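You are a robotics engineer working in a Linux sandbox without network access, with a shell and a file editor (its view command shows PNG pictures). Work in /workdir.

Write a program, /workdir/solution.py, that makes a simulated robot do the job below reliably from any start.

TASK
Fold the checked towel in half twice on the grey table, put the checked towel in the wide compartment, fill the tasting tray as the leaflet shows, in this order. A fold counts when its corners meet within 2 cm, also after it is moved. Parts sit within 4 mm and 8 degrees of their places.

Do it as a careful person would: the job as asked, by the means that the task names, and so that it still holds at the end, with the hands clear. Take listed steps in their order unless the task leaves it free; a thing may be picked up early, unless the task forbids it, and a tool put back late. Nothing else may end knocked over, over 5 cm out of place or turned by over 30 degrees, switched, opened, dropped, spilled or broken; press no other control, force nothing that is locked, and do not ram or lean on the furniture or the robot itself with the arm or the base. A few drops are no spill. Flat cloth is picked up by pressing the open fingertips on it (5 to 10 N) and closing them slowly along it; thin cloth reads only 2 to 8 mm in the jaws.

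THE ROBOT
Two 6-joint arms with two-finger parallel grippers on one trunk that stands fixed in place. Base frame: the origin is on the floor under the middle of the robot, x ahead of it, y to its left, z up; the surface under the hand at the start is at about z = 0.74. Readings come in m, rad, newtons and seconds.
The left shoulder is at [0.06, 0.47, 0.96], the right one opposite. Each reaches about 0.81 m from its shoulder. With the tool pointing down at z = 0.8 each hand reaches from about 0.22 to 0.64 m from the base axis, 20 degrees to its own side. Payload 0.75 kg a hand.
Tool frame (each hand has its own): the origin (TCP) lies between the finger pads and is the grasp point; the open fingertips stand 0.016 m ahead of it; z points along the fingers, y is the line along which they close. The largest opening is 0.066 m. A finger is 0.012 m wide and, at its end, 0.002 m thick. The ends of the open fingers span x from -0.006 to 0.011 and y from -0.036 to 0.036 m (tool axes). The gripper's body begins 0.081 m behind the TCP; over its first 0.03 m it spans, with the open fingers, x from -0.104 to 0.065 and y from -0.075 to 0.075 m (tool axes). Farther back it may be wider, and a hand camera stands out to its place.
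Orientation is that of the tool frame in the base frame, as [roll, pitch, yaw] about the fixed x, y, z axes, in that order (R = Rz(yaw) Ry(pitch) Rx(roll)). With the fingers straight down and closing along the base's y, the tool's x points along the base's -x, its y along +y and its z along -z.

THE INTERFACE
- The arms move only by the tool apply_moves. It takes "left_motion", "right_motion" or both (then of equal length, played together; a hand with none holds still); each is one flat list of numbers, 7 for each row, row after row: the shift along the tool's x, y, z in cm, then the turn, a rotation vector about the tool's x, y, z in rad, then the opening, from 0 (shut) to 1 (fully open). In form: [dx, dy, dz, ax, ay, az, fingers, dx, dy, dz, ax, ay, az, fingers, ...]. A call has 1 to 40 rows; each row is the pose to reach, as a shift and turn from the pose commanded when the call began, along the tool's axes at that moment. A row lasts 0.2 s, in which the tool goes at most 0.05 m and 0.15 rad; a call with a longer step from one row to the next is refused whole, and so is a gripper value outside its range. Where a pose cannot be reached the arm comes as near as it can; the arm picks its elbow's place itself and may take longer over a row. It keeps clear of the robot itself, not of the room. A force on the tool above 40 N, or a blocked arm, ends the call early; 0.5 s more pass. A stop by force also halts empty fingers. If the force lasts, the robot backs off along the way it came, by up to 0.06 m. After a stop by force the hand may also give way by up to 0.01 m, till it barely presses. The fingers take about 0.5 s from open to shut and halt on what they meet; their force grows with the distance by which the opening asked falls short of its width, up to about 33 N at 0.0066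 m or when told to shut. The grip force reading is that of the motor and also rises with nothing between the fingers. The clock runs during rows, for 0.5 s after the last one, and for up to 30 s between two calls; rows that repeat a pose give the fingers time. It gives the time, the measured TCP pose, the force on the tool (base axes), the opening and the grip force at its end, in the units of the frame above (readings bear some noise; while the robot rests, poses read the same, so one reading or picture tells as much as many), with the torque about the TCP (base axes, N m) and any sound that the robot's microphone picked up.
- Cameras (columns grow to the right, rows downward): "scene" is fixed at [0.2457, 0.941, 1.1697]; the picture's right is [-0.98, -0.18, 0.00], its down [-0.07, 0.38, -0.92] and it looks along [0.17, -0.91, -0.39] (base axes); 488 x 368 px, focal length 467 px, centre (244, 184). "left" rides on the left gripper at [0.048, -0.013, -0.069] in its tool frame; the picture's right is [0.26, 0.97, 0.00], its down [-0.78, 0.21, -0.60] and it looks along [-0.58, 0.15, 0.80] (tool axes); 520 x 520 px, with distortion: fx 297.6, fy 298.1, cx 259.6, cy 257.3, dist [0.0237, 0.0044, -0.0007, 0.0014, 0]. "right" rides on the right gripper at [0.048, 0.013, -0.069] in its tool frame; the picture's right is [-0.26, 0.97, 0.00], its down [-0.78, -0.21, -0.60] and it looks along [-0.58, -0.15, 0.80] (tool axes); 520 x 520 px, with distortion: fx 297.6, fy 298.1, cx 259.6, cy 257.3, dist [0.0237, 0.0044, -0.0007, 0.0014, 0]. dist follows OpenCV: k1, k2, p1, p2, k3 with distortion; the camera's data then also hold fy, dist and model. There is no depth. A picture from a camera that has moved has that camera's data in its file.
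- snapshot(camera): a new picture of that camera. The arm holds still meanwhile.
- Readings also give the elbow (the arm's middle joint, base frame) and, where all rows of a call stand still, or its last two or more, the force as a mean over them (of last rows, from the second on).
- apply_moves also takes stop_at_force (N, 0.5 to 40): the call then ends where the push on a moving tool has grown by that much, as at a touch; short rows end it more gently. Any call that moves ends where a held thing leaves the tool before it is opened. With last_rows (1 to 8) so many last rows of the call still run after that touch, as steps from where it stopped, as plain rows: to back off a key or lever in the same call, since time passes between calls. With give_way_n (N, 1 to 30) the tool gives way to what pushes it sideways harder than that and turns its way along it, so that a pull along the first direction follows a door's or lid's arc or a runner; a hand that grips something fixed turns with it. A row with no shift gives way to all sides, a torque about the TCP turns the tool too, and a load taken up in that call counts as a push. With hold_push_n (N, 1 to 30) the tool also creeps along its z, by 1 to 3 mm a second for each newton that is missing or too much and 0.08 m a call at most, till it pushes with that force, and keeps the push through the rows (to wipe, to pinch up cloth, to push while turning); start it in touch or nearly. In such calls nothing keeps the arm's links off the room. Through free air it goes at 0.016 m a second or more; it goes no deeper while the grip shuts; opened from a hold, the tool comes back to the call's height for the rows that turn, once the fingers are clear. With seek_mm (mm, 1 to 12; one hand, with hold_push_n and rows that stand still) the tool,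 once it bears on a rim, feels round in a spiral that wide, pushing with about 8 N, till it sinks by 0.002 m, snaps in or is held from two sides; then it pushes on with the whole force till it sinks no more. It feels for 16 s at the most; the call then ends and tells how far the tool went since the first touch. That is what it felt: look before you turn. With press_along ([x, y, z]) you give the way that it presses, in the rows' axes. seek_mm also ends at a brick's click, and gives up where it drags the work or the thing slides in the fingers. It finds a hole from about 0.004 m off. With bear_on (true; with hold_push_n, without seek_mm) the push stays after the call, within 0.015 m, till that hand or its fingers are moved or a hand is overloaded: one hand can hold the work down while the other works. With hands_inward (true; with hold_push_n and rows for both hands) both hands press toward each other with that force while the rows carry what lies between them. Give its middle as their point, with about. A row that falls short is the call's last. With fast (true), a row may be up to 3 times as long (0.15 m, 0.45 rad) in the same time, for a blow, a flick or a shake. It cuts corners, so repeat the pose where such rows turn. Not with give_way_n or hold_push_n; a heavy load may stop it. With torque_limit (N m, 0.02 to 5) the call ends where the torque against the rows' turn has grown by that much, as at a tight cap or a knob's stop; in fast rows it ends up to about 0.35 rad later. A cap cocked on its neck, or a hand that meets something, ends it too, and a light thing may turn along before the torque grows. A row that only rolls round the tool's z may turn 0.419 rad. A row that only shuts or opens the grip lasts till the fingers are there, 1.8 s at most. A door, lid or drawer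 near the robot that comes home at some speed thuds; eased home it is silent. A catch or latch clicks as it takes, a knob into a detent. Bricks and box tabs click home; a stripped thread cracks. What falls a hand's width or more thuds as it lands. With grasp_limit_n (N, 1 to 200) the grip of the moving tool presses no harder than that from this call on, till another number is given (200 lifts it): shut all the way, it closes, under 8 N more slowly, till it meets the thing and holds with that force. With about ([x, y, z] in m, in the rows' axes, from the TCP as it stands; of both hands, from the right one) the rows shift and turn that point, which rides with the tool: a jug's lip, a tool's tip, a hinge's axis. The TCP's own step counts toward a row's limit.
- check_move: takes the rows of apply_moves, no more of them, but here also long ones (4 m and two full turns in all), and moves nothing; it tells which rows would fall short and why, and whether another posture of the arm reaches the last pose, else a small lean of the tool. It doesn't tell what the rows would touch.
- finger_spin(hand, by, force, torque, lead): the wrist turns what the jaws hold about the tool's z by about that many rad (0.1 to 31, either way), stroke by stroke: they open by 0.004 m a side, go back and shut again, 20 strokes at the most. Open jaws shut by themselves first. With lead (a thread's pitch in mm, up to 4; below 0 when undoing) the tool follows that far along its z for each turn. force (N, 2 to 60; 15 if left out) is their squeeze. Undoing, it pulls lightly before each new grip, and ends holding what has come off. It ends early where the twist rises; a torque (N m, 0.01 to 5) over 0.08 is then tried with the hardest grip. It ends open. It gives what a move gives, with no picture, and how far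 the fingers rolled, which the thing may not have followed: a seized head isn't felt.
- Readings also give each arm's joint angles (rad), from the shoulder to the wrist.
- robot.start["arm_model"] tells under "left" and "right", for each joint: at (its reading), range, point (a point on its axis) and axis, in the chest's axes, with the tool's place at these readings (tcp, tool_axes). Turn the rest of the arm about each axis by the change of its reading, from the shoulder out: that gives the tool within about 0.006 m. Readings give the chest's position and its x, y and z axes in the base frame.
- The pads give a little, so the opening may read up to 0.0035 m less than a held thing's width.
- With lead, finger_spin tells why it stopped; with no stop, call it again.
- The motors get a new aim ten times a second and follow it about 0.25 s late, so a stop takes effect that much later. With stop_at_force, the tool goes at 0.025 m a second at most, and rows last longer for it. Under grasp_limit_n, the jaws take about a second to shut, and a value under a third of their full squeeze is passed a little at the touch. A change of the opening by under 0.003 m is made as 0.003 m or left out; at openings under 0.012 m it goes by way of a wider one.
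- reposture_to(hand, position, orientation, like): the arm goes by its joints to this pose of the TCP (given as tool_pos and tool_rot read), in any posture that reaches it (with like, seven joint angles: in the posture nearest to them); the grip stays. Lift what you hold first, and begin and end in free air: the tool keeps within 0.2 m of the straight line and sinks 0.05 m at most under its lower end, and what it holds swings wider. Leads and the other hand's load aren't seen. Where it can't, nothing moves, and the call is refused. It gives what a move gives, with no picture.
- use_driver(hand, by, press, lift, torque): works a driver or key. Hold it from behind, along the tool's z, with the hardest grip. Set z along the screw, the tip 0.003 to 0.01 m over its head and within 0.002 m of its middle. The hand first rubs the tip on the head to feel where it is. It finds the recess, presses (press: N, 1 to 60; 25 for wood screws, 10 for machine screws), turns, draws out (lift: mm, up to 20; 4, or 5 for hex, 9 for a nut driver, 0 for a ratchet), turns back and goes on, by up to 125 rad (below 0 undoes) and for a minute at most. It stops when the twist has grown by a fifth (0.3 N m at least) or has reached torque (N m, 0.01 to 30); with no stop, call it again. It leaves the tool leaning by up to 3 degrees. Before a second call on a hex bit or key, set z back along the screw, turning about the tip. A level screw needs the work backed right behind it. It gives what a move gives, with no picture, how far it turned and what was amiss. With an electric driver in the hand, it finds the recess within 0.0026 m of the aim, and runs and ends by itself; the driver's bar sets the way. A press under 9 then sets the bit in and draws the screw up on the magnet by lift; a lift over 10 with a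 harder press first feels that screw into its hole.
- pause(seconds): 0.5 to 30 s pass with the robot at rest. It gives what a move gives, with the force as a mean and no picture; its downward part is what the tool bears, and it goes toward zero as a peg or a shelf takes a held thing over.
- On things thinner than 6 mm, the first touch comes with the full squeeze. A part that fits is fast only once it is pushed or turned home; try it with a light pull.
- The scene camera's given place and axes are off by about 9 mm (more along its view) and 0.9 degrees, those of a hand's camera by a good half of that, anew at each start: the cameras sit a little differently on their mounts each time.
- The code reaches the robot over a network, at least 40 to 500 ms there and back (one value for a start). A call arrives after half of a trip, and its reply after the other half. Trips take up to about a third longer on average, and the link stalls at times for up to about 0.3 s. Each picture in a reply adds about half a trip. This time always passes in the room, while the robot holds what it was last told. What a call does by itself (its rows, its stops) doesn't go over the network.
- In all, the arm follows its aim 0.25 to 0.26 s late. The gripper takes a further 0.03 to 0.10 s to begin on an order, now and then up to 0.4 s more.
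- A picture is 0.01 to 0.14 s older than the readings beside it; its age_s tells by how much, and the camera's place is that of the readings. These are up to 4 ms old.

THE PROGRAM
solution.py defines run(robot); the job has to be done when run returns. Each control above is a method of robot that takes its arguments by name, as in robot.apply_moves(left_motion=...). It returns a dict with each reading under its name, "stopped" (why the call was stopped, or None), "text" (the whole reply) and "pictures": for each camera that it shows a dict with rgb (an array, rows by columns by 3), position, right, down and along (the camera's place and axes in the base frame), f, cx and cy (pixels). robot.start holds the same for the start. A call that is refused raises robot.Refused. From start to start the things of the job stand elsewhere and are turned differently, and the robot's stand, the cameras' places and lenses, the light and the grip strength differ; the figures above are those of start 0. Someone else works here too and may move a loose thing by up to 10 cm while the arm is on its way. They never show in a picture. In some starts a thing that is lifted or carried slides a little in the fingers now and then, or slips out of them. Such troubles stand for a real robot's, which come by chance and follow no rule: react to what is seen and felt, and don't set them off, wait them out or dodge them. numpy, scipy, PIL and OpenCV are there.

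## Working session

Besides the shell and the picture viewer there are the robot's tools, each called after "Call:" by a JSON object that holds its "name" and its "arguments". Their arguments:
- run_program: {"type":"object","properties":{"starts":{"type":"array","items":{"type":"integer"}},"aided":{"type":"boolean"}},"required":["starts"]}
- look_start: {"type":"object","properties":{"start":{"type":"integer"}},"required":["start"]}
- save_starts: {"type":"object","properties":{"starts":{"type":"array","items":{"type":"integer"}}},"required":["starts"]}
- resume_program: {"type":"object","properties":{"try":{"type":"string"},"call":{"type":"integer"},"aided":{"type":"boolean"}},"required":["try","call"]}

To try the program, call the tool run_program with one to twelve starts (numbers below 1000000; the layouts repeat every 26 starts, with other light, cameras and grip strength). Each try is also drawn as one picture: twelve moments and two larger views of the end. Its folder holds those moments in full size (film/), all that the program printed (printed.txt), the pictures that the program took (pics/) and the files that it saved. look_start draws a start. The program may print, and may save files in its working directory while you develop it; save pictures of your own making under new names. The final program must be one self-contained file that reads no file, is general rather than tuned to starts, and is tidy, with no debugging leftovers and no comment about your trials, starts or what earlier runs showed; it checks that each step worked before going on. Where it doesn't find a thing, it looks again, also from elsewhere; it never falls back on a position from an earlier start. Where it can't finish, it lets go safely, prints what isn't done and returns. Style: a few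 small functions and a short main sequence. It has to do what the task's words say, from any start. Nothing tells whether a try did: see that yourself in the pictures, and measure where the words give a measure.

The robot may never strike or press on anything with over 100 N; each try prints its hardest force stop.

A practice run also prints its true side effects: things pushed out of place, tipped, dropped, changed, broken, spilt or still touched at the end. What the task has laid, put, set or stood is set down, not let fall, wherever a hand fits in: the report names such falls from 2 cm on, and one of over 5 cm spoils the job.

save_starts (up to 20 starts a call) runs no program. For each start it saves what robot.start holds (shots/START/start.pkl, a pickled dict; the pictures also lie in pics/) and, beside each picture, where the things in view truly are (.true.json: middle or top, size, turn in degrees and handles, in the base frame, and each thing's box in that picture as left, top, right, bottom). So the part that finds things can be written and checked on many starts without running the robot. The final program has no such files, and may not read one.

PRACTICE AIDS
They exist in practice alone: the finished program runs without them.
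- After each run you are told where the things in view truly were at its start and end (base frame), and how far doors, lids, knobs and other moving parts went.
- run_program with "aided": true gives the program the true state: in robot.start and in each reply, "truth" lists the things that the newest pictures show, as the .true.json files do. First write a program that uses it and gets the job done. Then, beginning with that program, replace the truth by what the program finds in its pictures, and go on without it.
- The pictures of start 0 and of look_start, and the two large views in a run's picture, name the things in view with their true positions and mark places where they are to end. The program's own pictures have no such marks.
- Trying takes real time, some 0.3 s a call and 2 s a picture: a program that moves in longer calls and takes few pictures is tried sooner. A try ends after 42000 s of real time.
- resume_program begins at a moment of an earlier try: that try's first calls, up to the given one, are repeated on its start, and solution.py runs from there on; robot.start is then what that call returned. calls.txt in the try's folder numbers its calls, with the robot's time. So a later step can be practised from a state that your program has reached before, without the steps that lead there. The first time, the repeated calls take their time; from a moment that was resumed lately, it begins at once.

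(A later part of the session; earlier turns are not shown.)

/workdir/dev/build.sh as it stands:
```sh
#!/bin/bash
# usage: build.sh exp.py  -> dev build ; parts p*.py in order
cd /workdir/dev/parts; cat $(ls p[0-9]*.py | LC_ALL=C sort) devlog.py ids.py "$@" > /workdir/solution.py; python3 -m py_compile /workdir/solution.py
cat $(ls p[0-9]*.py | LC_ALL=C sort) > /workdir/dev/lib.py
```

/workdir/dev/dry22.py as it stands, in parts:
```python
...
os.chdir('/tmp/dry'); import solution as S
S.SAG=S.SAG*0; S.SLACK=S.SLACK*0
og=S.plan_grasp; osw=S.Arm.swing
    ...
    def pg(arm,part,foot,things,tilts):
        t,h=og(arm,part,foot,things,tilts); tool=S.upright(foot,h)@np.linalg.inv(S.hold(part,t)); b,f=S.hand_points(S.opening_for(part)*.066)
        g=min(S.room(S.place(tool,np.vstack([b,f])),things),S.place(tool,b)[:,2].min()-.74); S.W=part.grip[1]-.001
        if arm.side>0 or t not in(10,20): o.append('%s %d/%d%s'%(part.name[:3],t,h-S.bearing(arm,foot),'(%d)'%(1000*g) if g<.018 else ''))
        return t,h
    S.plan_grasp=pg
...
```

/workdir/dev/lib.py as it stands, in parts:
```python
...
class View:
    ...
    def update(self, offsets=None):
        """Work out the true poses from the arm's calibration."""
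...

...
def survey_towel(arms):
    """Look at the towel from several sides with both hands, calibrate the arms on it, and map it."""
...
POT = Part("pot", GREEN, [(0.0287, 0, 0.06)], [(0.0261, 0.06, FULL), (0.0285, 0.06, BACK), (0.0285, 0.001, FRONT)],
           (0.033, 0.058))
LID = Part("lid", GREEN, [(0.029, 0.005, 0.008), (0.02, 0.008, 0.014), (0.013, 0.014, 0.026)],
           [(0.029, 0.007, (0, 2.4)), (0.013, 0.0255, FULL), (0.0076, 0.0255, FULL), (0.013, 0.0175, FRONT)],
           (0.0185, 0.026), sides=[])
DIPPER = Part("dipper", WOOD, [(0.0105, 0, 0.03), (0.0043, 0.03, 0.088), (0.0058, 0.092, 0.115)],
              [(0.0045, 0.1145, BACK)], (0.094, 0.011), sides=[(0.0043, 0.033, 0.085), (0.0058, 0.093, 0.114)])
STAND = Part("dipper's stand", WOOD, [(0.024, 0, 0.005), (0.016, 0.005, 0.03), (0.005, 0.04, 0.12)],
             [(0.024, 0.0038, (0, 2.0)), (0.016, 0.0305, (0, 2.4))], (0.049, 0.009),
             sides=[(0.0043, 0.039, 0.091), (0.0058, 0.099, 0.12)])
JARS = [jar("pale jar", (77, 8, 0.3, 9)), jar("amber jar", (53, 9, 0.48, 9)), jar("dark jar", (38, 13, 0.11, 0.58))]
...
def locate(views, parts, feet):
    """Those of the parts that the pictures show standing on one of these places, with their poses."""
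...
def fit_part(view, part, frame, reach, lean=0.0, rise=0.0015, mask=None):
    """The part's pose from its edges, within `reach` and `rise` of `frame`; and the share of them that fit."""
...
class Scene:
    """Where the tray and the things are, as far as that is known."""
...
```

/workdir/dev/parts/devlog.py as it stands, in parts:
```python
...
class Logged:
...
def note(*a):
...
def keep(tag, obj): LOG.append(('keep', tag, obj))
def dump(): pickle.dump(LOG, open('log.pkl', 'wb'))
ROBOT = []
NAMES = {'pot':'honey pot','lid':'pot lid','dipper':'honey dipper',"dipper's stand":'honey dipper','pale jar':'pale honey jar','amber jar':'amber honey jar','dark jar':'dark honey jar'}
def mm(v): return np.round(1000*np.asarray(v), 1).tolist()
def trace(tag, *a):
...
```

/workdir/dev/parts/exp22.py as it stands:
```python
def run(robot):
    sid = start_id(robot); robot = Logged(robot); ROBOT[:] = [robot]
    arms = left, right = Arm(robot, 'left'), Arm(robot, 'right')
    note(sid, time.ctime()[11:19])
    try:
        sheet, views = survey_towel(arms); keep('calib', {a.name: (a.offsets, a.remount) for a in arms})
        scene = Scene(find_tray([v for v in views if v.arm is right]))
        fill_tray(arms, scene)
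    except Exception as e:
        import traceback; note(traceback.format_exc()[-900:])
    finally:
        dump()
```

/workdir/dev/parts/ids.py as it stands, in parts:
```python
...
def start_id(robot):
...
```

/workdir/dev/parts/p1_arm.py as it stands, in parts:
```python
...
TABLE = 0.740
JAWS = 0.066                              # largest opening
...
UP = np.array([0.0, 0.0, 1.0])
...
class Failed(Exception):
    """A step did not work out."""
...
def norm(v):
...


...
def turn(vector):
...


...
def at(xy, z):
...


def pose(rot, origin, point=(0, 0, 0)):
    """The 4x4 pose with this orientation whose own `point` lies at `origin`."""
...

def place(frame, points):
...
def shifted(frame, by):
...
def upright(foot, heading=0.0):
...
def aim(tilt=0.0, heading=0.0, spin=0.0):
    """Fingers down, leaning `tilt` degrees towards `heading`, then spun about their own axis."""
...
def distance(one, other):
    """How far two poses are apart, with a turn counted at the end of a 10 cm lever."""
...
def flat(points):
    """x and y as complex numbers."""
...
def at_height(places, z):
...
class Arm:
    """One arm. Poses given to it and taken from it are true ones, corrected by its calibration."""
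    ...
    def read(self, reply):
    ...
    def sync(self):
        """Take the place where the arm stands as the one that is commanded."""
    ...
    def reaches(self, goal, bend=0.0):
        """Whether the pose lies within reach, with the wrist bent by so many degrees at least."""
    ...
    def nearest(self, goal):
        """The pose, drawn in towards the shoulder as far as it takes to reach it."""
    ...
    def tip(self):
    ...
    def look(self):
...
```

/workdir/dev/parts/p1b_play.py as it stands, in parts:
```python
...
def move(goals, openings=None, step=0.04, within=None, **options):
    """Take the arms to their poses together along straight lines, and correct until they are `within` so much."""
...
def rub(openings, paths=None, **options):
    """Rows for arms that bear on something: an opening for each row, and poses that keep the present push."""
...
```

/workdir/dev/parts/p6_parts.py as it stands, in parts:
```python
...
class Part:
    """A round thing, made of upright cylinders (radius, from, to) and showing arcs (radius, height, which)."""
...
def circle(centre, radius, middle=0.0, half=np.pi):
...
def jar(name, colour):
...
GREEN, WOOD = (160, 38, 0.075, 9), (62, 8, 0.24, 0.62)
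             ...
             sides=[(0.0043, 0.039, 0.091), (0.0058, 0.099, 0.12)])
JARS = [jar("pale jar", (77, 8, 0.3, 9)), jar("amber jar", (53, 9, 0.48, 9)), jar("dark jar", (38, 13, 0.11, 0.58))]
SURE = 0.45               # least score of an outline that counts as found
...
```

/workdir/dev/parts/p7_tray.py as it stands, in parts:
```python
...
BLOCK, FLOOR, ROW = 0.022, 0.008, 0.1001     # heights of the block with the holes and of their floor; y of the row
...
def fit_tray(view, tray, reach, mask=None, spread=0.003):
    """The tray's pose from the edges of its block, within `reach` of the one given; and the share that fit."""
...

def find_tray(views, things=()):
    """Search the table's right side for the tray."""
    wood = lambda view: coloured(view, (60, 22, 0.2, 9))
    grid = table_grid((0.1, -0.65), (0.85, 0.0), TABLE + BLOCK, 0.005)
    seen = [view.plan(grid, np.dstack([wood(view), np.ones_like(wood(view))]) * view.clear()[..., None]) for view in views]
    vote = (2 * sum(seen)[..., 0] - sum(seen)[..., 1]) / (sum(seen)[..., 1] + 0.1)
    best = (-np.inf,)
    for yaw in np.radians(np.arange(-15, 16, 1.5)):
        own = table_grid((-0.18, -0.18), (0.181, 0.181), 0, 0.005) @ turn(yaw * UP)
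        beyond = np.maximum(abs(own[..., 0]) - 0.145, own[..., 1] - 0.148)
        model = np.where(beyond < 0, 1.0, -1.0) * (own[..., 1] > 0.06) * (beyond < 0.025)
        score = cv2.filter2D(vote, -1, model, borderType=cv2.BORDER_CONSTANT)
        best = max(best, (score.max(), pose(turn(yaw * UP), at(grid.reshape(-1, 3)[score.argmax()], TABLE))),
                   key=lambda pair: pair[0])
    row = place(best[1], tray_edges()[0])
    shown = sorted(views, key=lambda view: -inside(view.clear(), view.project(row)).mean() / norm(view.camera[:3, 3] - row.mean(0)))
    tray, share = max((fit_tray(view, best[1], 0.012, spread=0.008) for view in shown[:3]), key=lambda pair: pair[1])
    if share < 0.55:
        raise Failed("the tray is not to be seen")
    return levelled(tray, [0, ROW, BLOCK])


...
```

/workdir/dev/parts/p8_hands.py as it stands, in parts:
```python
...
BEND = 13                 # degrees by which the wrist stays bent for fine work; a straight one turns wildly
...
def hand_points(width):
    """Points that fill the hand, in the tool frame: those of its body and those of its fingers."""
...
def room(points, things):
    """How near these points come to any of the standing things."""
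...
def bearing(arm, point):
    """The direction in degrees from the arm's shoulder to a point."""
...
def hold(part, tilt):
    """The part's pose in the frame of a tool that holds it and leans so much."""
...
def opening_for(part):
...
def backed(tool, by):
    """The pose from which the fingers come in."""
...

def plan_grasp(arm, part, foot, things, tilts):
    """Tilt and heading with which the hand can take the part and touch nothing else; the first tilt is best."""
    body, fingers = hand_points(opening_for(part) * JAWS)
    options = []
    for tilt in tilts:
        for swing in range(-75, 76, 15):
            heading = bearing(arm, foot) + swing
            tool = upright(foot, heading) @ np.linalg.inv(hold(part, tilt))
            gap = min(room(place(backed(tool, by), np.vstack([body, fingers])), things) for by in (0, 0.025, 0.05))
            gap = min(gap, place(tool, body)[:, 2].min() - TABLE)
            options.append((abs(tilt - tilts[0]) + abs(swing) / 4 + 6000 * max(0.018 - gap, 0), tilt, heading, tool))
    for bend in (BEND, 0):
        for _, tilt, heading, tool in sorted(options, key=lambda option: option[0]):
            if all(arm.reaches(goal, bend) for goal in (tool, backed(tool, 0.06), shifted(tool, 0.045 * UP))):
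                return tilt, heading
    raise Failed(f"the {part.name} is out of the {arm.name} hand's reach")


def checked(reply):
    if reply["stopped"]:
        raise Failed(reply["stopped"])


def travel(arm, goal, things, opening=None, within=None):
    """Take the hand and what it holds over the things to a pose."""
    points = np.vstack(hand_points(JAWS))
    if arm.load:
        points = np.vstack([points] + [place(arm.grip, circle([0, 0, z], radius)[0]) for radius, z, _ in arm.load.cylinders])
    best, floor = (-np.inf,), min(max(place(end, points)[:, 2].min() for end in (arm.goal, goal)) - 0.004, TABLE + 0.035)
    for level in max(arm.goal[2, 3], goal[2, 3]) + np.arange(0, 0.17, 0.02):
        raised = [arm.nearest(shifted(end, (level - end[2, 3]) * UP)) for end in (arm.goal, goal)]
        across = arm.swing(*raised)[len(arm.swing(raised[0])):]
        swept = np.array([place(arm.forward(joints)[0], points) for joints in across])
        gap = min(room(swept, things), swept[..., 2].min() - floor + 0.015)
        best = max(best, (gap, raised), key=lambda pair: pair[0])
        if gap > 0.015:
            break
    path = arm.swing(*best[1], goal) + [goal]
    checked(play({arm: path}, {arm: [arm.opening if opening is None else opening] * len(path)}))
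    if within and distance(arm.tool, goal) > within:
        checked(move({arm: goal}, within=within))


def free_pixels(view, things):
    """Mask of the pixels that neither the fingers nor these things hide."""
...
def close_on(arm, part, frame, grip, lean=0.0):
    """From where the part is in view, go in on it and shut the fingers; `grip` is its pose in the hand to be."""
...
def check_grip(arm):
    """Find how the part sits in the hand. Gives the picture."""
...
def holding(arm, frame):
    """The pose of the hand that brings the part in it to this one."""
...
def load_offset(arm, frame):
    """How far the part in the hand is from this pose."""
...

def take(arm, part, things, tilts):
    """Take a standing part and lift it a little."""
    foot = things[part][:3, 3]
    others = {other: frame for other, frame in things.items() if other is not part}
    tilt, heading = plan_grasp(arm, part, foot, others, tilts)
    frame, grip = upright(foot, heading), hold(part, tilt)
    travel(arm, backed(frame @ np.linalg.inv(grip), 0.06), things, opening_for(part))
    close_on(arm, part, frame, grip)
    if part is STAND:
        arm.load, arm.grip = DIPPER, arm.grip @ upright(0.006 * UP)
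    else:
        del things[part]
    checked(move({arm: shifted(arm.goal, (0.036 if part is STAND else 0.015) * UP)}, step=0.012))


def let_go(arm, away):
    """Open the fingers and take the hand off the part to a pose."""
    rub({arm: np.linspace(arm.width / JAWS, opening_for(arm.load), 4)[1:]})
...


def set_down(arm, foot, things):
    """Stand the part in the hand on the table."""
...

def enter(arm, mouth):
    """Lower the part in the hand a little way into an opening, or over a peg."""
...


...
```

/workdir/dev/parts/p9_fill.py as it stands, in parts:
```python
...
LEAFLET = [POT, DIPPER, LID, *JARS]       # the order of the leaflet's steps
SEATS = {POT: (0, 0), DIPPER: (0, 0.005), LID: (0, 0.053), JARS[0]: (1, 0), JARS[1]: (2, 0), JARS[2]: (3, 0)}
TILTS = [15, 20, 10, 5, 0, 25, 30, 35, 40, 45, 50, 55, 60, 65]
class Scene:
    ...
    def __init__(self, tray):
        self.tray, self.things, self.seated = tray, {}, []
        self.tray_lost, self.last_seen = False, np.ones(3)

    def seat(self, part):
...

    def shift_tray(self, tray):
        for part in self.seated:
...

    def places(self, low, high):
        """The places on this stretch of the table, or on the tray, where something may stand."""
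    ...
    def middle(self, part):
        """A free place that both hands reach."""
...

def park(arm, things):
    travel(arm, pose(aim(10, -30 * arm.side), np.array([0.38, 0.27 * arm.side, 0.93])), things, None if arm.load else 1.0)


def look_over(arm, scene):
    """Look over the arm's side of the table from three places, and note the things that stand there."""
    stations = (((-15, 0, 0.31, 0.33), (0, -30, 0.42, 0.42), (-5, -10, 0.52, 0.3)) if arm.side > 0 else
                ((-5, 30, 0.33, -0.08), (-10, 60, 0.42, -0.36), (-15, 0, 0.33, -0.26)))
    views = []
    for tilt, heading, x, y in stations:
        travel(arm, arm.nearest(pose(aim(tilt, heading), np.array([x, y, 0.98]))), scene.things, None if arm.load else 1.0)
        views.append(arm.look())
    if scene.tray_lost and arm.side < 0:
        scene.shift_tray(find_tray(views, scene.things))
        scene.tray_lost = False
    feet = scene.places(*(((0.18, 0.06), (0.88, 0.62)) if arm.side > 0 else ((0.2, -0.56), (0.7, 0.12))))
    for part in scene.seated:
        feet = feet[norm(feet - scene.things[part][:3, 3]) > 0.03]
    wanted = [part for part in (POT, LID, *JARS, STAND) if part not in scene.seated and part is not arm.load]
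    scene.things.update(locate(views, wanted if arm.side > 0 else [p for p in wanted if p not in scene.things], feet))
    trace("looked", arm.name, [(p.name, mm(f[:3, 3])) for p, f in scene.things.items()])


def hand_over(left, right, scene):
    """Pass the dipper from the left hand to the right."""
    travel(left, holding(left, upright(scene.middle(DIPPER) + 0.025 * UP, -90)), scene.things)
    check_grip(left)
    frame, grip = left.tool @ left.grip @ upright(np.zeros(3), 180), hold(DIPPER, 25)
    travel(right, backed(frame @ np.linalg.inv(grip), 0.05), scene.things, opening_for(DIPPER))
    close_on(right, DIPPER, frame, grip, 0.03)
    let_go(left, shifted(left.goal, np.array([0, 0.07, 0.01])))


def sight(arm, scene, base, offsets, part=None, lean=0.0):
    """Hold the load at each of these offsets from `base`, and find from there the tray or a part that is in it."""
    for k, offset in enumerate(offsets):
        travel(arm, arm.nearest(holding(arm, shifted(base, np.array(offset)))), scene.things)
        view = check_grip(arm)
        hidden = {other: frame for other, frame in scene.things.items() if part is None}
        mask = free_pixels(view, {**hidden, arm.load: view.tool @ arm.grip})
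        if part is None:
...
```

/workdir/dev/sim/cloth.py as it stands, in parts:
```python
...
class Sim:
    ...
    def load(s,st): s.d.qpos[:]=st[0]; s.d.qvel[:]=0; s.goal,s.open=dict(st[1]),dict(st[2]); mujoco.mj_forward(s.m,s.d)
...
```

```bash
cd /workdir/dev/parts; python3 - <<'E'
s=open('p8_hands.py').read()
a=s.index('def plan_grasp'); b=s.index('def checked')
s=s[:a]+'''def plan_grasp(arm, part, frame, things, tilts):
    """The part's pose, turned to face the hand, and a grip that touches nothing else; the first tilt is best."""
    body, fingers = hand_points(opening_for(part) * JAWS)
    options = []
    for tilt in tilts:
        for swing in range(-75, 76, 15):
            facing = frame @ upright(np.zeros(3), bearing(arm, frame[:3, 3]) + swing)
            tool = facing @ np.linalg.inv(hold(part, tilt))
            gap = min(room(place(backed(tool, by), np.vstack([body, fingers])), things) for by in (0, 0.025, 0.05))
            gap = min(gap, place(tool, body)[:, 2].min() - TABLE)
            options.append((abs(tilt - tilts[0]) + abs(swing) / 4 + 6000 * max(0.018 - gap, 0), facing, tilt, tool))
    for bend in (BEND, 0):
        for _, facing, tilt, tool in sorted(options, key=lambda option: option[0]):
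            if all(arm.reaches(goal, bend) for goal in (tool, backed(tool, 0.06), shifted(tool, 0.045 * UP))):
                return facing, hold(part, tilt)
    raise Failed(f"the {part.name} is out of the {arm.name} hand's reach")


'''+s[b:]
a=s.index('def take('); b=s.index('def let_go')
s=s[:a]+'''def take(arm, part, things, tilts):
    """Take a part and lift it a little. Where that fails, its place is no longer known."""
    was = things.pop(part)
    frame, grip = plan_grasp(arm, part, was, things, tilts)
    travel(arm, backed(frame @ np.linalg.inv(grip), 0.06), {**things, part: was}, opening_for(part))
    close_on(arm, part, frame, grip, 0.05 * (was[2, 2] < 1))
    if part is STAND:
        things[STAND] = upright(at(place(arm.tool @ arm.grip, [0, 0, 0]), TABLE))
        arm.load, arm.grip = DIPPER, arm.grip @ upright(0.006 * UP)
    checked(move({arm: shifted(arm.goal, (0.036 if part is STAND else 0.015) * UP)}, step=0.012))


'''+s[b:]
a=s.index('def enter(')
s=s[:a]+'''def hover(arm, frame):
    """Bring the part in the hand to just over a pose; coming down in steps keeps the joints from turning back."""
    for height in (0.016, 0.010, 0.006, 0.0045, 0.003):
        checked(move({arm: holding(arm, shifted(frame, height * UP))}, step=0.012))
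        trace("over", load_offset(arm, frame), arm.force)
        if height < 0.01 and norm(load_offset(arm, frame)[:2]) < 0.0008:
            break


def enter(arm, mouth, depth):
    """Lower the part in the hand some way into an opening, or over a peg; it feels its way if it meets the rim."""
    hover(arm, mouth)
    checked(move({arm: holding(arm, shifted(mouth, -depth * UP))}, step=0.005, free=False))
    trace("in", load_offset(arm, mouth), arm.force)
    if load_offset(arm, mouth)[2] > -0.004 and arm.load is not LID:
        rub({arm: [0] * 3}, hold_push_n=5, press_along=list(-arm.tool[2, :3]), seek_mm=4)
        arm.sync()
        trace("seek", load_offset(arm, mouth), arm.force)
    if load_offset(arm, mouth)[2] > -0.004:
        raise Failed(f"the {arm.load.name} has met a rim")


def settle(arm, seat, within):
    """Lower the part in the hand on its seat, easing it back if it wedges."""
    target = shifted(seat, -0.002 * UP)
    for _ in range(3):
        if load_offset(arm, seat)[2] < 0.003:
            break
        checked(move({arm: holding(arm, target)}, step=0.006, free=False))
        trace("down", load_offset(arm, seat), arm.force)
        target = shifted(target, -at(0.7 * load_offset(arm, seat), 0.001))
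    if load_offset(arm, seat)[2] > within:
        raise Failed(f"the {arm.load.name} does not go home")
'''
open('p8_hands.py','w').write(s)

s=open('p7_tray.py').read()
s=s.replace("def find_tray(views, things=()):","def find_tray(views, least=0.55):").replace("if share < 0.55:\n        raise Failed(\"the tray is not to be seen\")","if share < least:\n        raise Failed(\"the tray is not to be seen\")")
open('p7_tray.py','w').write(s)

s=open('p9_fill.py').read()
s=s.replace("        self.tray_lost, self.last_seen = False, np.ones(3)\n","        self.last_seen = np.ones(3)       # where the part that is being worked on last was\n")
a=s.index('def park(')
s=s[:a]+'''def park(arm, things):
    travel(arm, pose(aim(10, -30 * arm.side), np.array([0.38, 0.27 * arm.side, 0.93])), things, 1.0)


def look_over(arm, scene):
    """Look over the arm's side of the table from three places, and note the things that stand there."""
    stations = (((-15, 0, 0.31, 0.33), (0, -30, 0.42, 0.42), (-5, -10, 0.52, 0.3)) if arm.side > 0 else
                ((-5, 30, 0.33, -0.08), (-10, 60, 0.42, -0.36), (-15, 0, 0.33, -0.26)))
    views = []
    for tilt, heading, x, y in stations:
        travel(arm, arm.nearest(pose(aim(tilt, heading), np.array([x, y, 0.98]))), scene.things, 1.0)
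        views.append(arm.look())
    feet = scene.places(*(((0.18, 0.06), (0.88, 0.62)) if arm.side > 0 else ((0.2, -0.56), (0.7, 0.12))))
    for part in scene.seated:
        feet = feet[norm(feet - scene.things[part][:3, 3]) > 0.03]
    wanted = [part for part in (POT, LID, *JARS, STAND) if part not in scene.seated]
    scene.things.update(locate(views, wanted if arm.side > 0 else [p for p in wanted if p not in scene.things], feet))
    trace("looked", arm.name, [(p.name[:5], np.round(1000 * f[:2, 3]).astype(int).tolist()) for p, f in scene.things.items()])


def look_for_tray(arm, scene):
    """Find the tray anew, with the hand turned as it is."""
    views = []
    for aside in (0.1, 0, -0.1):
        travel(arm, arm.nearest(pose(arm.goal[:3, :3], place(scene.tray, [-0.13, ROW + aside, 0.2]))), scene.things)
        views.append(arm.look())
    scene.shift_tray(find_tray(views, 0.4))


def hand_over(left, right, scene):
    """Pass the dipper from the left hand to the right."""
    travel(left, holding(left, upright(scene.middle(DIPPER) + 0.025 * UP, -90)), scene.things)
    check_grip(left)
    frame, grip = left.tool @ left.grip @ upright(np.zeros(3), 180), hold(DIPPER, 25)
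    travel(right, backed(frame @ np.linalg.inv(grip), 0.05), scene.things, opening_for(DIPPER))
    close_on(right, DIPPER, frame, grip, 0.03)
    let_go(left, shifted(left.goal, np.array([0, 0.07, 0.01])))


def sight(arm, scene, base, offset, hidden):
    """Hold the load at this offset from `base`. Gives a picture, and what the load and `hidden` leave free of it."""
    travel(arm, arm.nearest(holding(arm, shifted(base, np.array(offset)))), scene.things)
    view = check_grip(arm)
    return view, free_pixels(view, {**hidden, arm.load: view.tool @ arm.grip})


def into_hole(arm, scene):
    """Stand the pot or a jar in its hole."""
    for offset, reach in (((0, 0.05, 0.035), 0.01), ((0, 0, 0.04), 0.002)):
        view, mask = sight(arm, scene, scene.seat(arm.load), offset, scene.things)
        tray, share = fit_tray(view, scene.tray, reach, mask)
        trace("sight", view, None, scene.tray, tray, share)
        if share < 0.45:
            look_for_tray(arm, scene)
            raise Failed("the tray is not where it was seen")
        scene.shift_tray(tray)
    enter(arm, shifted(scene.seat(arm.load), (BLOCK - FLOOR) * UP), 0.009)
    settle(arm, scene.seat(arm.load), 0.006)


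def into_pot(arm, scene):
    """Stand the dipper in the pot's socket."""
    shares = []
    for offset in ((0, 0.05, 0.085), (0, 0, 0.08)):
        view, mask = sight(arm, scene, scene.things[POT], offset, {})
        pot, share = fit_part(view, POT, scene.things[POT], 0.006, mask=mask)
        trace("sight", view, POT, scene.things[POT], pot, share)
        shares.append(share)
        if share > 0.45:
            scene.things[POT] = upright(pot[:3, 3])
    if max(shares) <= 0.45:
        look_for_tray(arm, scene)
        raise Failed("the pot is not where it was put")
    seat = shifted(scene.things[POT], SEATS[DIPPER][1] * UP)
    hover(arm, shifted(seat, 0.012 * UP))
    settle(arm, seat, 0.009)


def onto_pot(arm, scene):
    """Thread the lid over the dipper and set it on the pot."""
    view, mask = sight(arm, scene, scene.things[DIPPER], (0, 0.05, 0.135), {})
    dipper, share = fit_part(view, DIPPER, scene.things[DIPPER], 0.003, 0.03, mask=mask)
    trace("sight", view, DIPPER, scene.things[DIPPER], dipper, share)
    if share < 0.45:
        scene.seated.remove(DIPPER)
        scene.last_seen = scene.things.pop(DIPPER)[:3, 3]
        raise Failed("the dipper does not stand upright")
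    enter(arm, upright(place(dipper, [0, 0, 0.115])), 0.012)
    seat = shifted(scene.things[POT], SEATS[LID][1] * UP)
    hover(arm, shifted(seat, 0.005 * UP))
    settle(arm, seat, 0.0045)


def inspect(arm, part, scene):
    """Look whether the part sits in its place; if it leans there instead, note how."""
    seat = scene.seat(part)
    station = shifted(seat @ np.linalg.inv(hold(part, 20)), 0.07 * UP)
    if distance(arm.goal, station) > 0.04:
        travel(arm, arm.nearest(station), {**scene.things, part: seat}, 1.0)
    view = arm.look()
    frame, share = fit_part(view, part, seat, 0.004, 0.03, 0.004)
    trace("seated", view, part, seat, frame, share)
    if share > 0.5 and np.all(abs(frame - seat)[:3, 3] < ([0.007] * 3 if part is DIPPER else [0.0045, 0.0045, 0.006])):
        scene.things[part] = upright(frame[:3, 3]) if part is POT else seat
        scene.seated.append(part)
        trace("done", part)
        return
    leans = [pose(turn(at_height(0.3 * 1j ** (k / 2), 0)), seat[:3, 3] + 0.004 * UP) for k in range(8)]
    frame, share = max((fit_part(view, part, lean, 0.008, 0.08, 0.004) for lean in [seat, *leans]), key=lambda pair: pair[1])
    trace("leaning", view, part, seat, frame, share)
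    if share > 0.5:
        scene.things[part] = frame
        raise Failed(f"the {part.name} does not sit in its place")


def search(arms, part, scene):
    """Look for a part: in its place if it last was near there, then on both sides of the table."""
    if abs(flat(scene.last_seen - scene.seat(part)[:3, 3])) < 0.06:
        inspect(arms[1], part, scene)
    for arm in sorted(arms, key=lambda arm: -arm.side * scene.last_seen[1]):
        if not scene.shows(part):
            look_over(arm, scene)
            park(arm, scene.things)
    if not scene.shows(part):
        raise Failed(f"the {part.name} is not to be found")


def advance(arms, part, scene):
    """Do the next thing that brings the part nearer to its place."""
    (left, right), thing = arms, scene.shows(part)
    if left.load:
        hand_over(left, right, scene) if left.load is DIPPER else set_down(left, scene.middle(left.load), scene.things)
        park(left, scene.things)
    elif right.load is part:
        {DIPPER: into_pot, LID: onto_pot}.get(part, into_hole)(right, scene)
        let_go(right, shifted(right.tool, 0.07 * UP))
        scene.last_seen = scene.seat(part)[:3, 3]
        inspect(right, part, scene)
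    elif right.load:
        set_down(right, scene.middle(right.load), scene.things)
    elif not thing:
        search(arms, part, scene)
    else:
        scene.last_seen = scene.things[thing][:3, 3]
        if scene.last_seen[1] < 0.04 and thing is not STAND:
            take(right, thing, scene.things, [10, 15, 20, 25, 30, 40] if part in JARS else [20, 15, 25, 30, 40])
        else:
            if right.goal[1, 3] > -0.2:
                park(right, scene.things)
            take(left, thing, scene.things, [65, 70, 60] if part is DIPPER else TILTS)


def recover(arms, scene):
    """After a mishap: note a part that was lost, and draw the hands up."""
    for arm in arms:
        if arm.load and arm.width < 0.5 * arm.load.grip[1] - 0.002:
            scene.last_seen, arm.load = arm.tip, None
        if arm.tip[2] < TABLE + 0.17:
            if not arm.load:
                rub({arm: np.linspace(arm.width / JAWS, max(arm.opening, 0.5), 4)[1:]})
            move({arm: arm.nearest(shifted(arm.goal, 0.06 * UP) if arm.load else backed(arm.goal, 0.07))}, step=0.02)


def fill_tray(arms, scene):
    mishaps = 0
    while len(scene.seated) < len(LEAFLET):
        try:
            advance(arms, next(part for part in LEAFLET if part not in scene.seated), scene)
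        except Failed as trouble:
            trace("FAIL", str(trouble))
            mishaps += 1
            if mishaps > 8:
                raise
            recover(arms, scene)
'''
s=s.replace('''    def shift_tray(self, tray):''','''    def shows(self, part):
        """The thing by which the part can be taken, if its place is known: itself, or the dipper's stand."""
        return next((thing for thing in ([DIPPER, STAND] if part is DIPPER else [part]) if thing in self.things), None)

    def shift_tray(self, tray):''')
open('p9_fill.py','w').write(s)
E
grep -n "def search" -A14 p9_fill.py | head -3
```

```text
161:def search(arms, part, scene):
162-    """Look for a part: in its place if it last was near there, then on both sides of the table."""
163-    if abs(flat(scene.last_seen - scene.seat(part)[:3, 3])) < 0.06:
```

```bash
cd /workdir/dev/parts; python3 - <<'E'
s=open('p6_parts.py').read()
s=s.replace('''JARS = [jar(''','''BARE_STAND = Part("empty stand", WOOD, STAND.body, [])
JARS = [jar(''')
open('p6_parts.py','w').write(s)
s=open('p8_hands.py').read()
s=s.replace("things[STAND] = upright(at(place(arm.tool @ arm.grip, [0, 0, 0]), TABLE))","things[BARE_STAND] = was")
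s=s.replace('''        across = arm.swing(*raised)[len(arm.swing(raised[0])):]
''','''        across = arm.swing(*raised, step=0.018)[len(arm.swing(raised[0], step=0.018)) - 1:]
''')
s=s.replace('''        points = np.vstack([points] + [place(arm.grip, circle([0, 0, z], radius)[0]) for radius, z, _ in arm.load.cylinders])''','''        rings = [circle([0, 0, z], radius * size)[0] for radius, z, _ in arm.load.cylinders for size in (0.3, 1)]
        points = np.vstack([points, place(arm.grip, np.vstack(rings))])''')
open('p8_hands.py','w').write(s)
s=open('p9_fill.py').read()
s=s.replace('''        scene.things[part] = frame
        raise Failed(f"the {part.name} does not sit in its place")
''','''        scene.things[part] = frame
''')
s=s.replace('''        inspect(right, part, scene)
    elif right.load:''','''        inspect(right, part, scene)
        if part not in scene.seated:
            raise Failed(f"the {part.name} does not sit in its place")
    elif right.load:''')
s=s.replace('''    for arm in arms:
        if arm.load and arm.width < 0.5 * arm.load.grip[1] - 0.002:
            scene.last_seen, arm.load = arm.tip, None
        if arm.tip[2] < TABLE + 0.17:
''','''    for arm in arms:
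        if arm.load and arm.width < 0.5 * arm.load.grip[1] - 0.002:
            scene.last_seen, arm.load = arm.tip, None
    for arm in sorted(arms, key=lambda arm: arm.load is not None):
        if arm.tip[2] < TABLE + 0.17:
''').replace("shifted(arm.goal, 0.06 * UP) if arm.load","shifted(arm.goal, 0.08 * UP) if arm.load")
open('p9_fill.py','w').write(s)
s=open('devlog.py').read()
s=s.replace("'pale jar':","'empty stand':'dipper stand','pale jar':")
open('devlog.py','w').write(s)
E
cd ..; sed -i 's/^S.SAG=S.SAG\*0; S.SLACK=S.SLACK\*0/S.Arm.lead=lambda s,j: 0*j/' dry22.py
python3 - <<'E'
s=open('/workdir/dev/dry22.py').read()
s=s.replace("t,h=og(arm,part,foot,things,tilts); tool=S.upright(foot,h)@np.linalg.inv(S.hold(part,t));","fr,gr=og(arm,part,foot,things,tilts); foot=foot[:3,3]; tool=fr@np.linalg.inv(gr); t=round(np.degrees(np.arccos(-tool[2,2]))); h=np.degrees(np.arctan2(fr[1,0],fr[0,0]));").replace("return t,h","return fr,gr")
open('/workdir/dev/dry22.py','w').write(s)
E
./build.sh exp22.py; time python3 dry22.py 0 3 5 19 2>&1 | tail -30
```

```text
0 277 4 pot 30/0 dip 65/-75 lid 15/0 pal 15/0 amb 15/0 dar 15/0 [112.   6. 148.]
3 283 5 pot 15/0 dip 65/30 lid 15/0 pal 55/15 amb 15/0 dar 55/0 [114.  19. 148.]
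5 274 4 pot 15/0 dip 65/-14 lid 15/0 pal 15/0 amb 15/0 dar 15/0 [117.   5. 148.]
19 277 4 pot 15/0 dip 65/-15 lid 15/0 pal 15/0 amb 15/0 dar 15/0 [119.   6. 148.]
real	0m17.568s
user	0m17.213s
sys	0m0.427s
```

```bash
cd /workdir/dev/parts; cat > exp23.py <<'E'
def run(robot):
    global settle, enter
    sid = start_id(robot); robot = Logged(robot); ROBOT[:] = [robot]
    arms = left, right = Arm(robot, 'left'), Arm(robot, 'right')
    note(sid, time.ctime()[11:19]); once = [1]; s0, e0 = settle, enter
    def settle(arm, seat, within):
        if arm.load is DIPPER and sid in (13, 17) and once:
            once.pop(); note('INJECT'); return move({arm: holding(arm, shifted(seat, np.array([.012, 0, .014] if sid == 13 else [0, -.012, .014])))})
        s0(arm, seat, within)
    def enter(arm, mouth, depth):
        if arm.load is JARS[1] and sid in (5, 6) and once:
            once.pop(); note('INJECT'); mouth = shifted(mouth, np.array([.003, 0, 0] if sid == 5 else [-.002, .003, 0]))
        e0(arm, mouth, depth)
    try:
        sheet, views = survey_towel(arms); keep('calib', {a.name: (a.offsets, a.remount) for a in arms})
        scene = Scene(find_tray([v for v in views if v.arm is right]))
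        fill_tray(arms, scene)
    except Exception as e:
        import traceback; note(traceback.format_exc()[-900:])
    finally:
        dump()
E
cd ..; ./build.sh exp23.py; python3 dry22.py 13 2>&1 | tail
```

```text
13 283 4 pot 15/-15(17) dip 65/30 lid 15/-15 pal 15/0 amb 10/0 dar 15/0 [108.  15. 148.]
```

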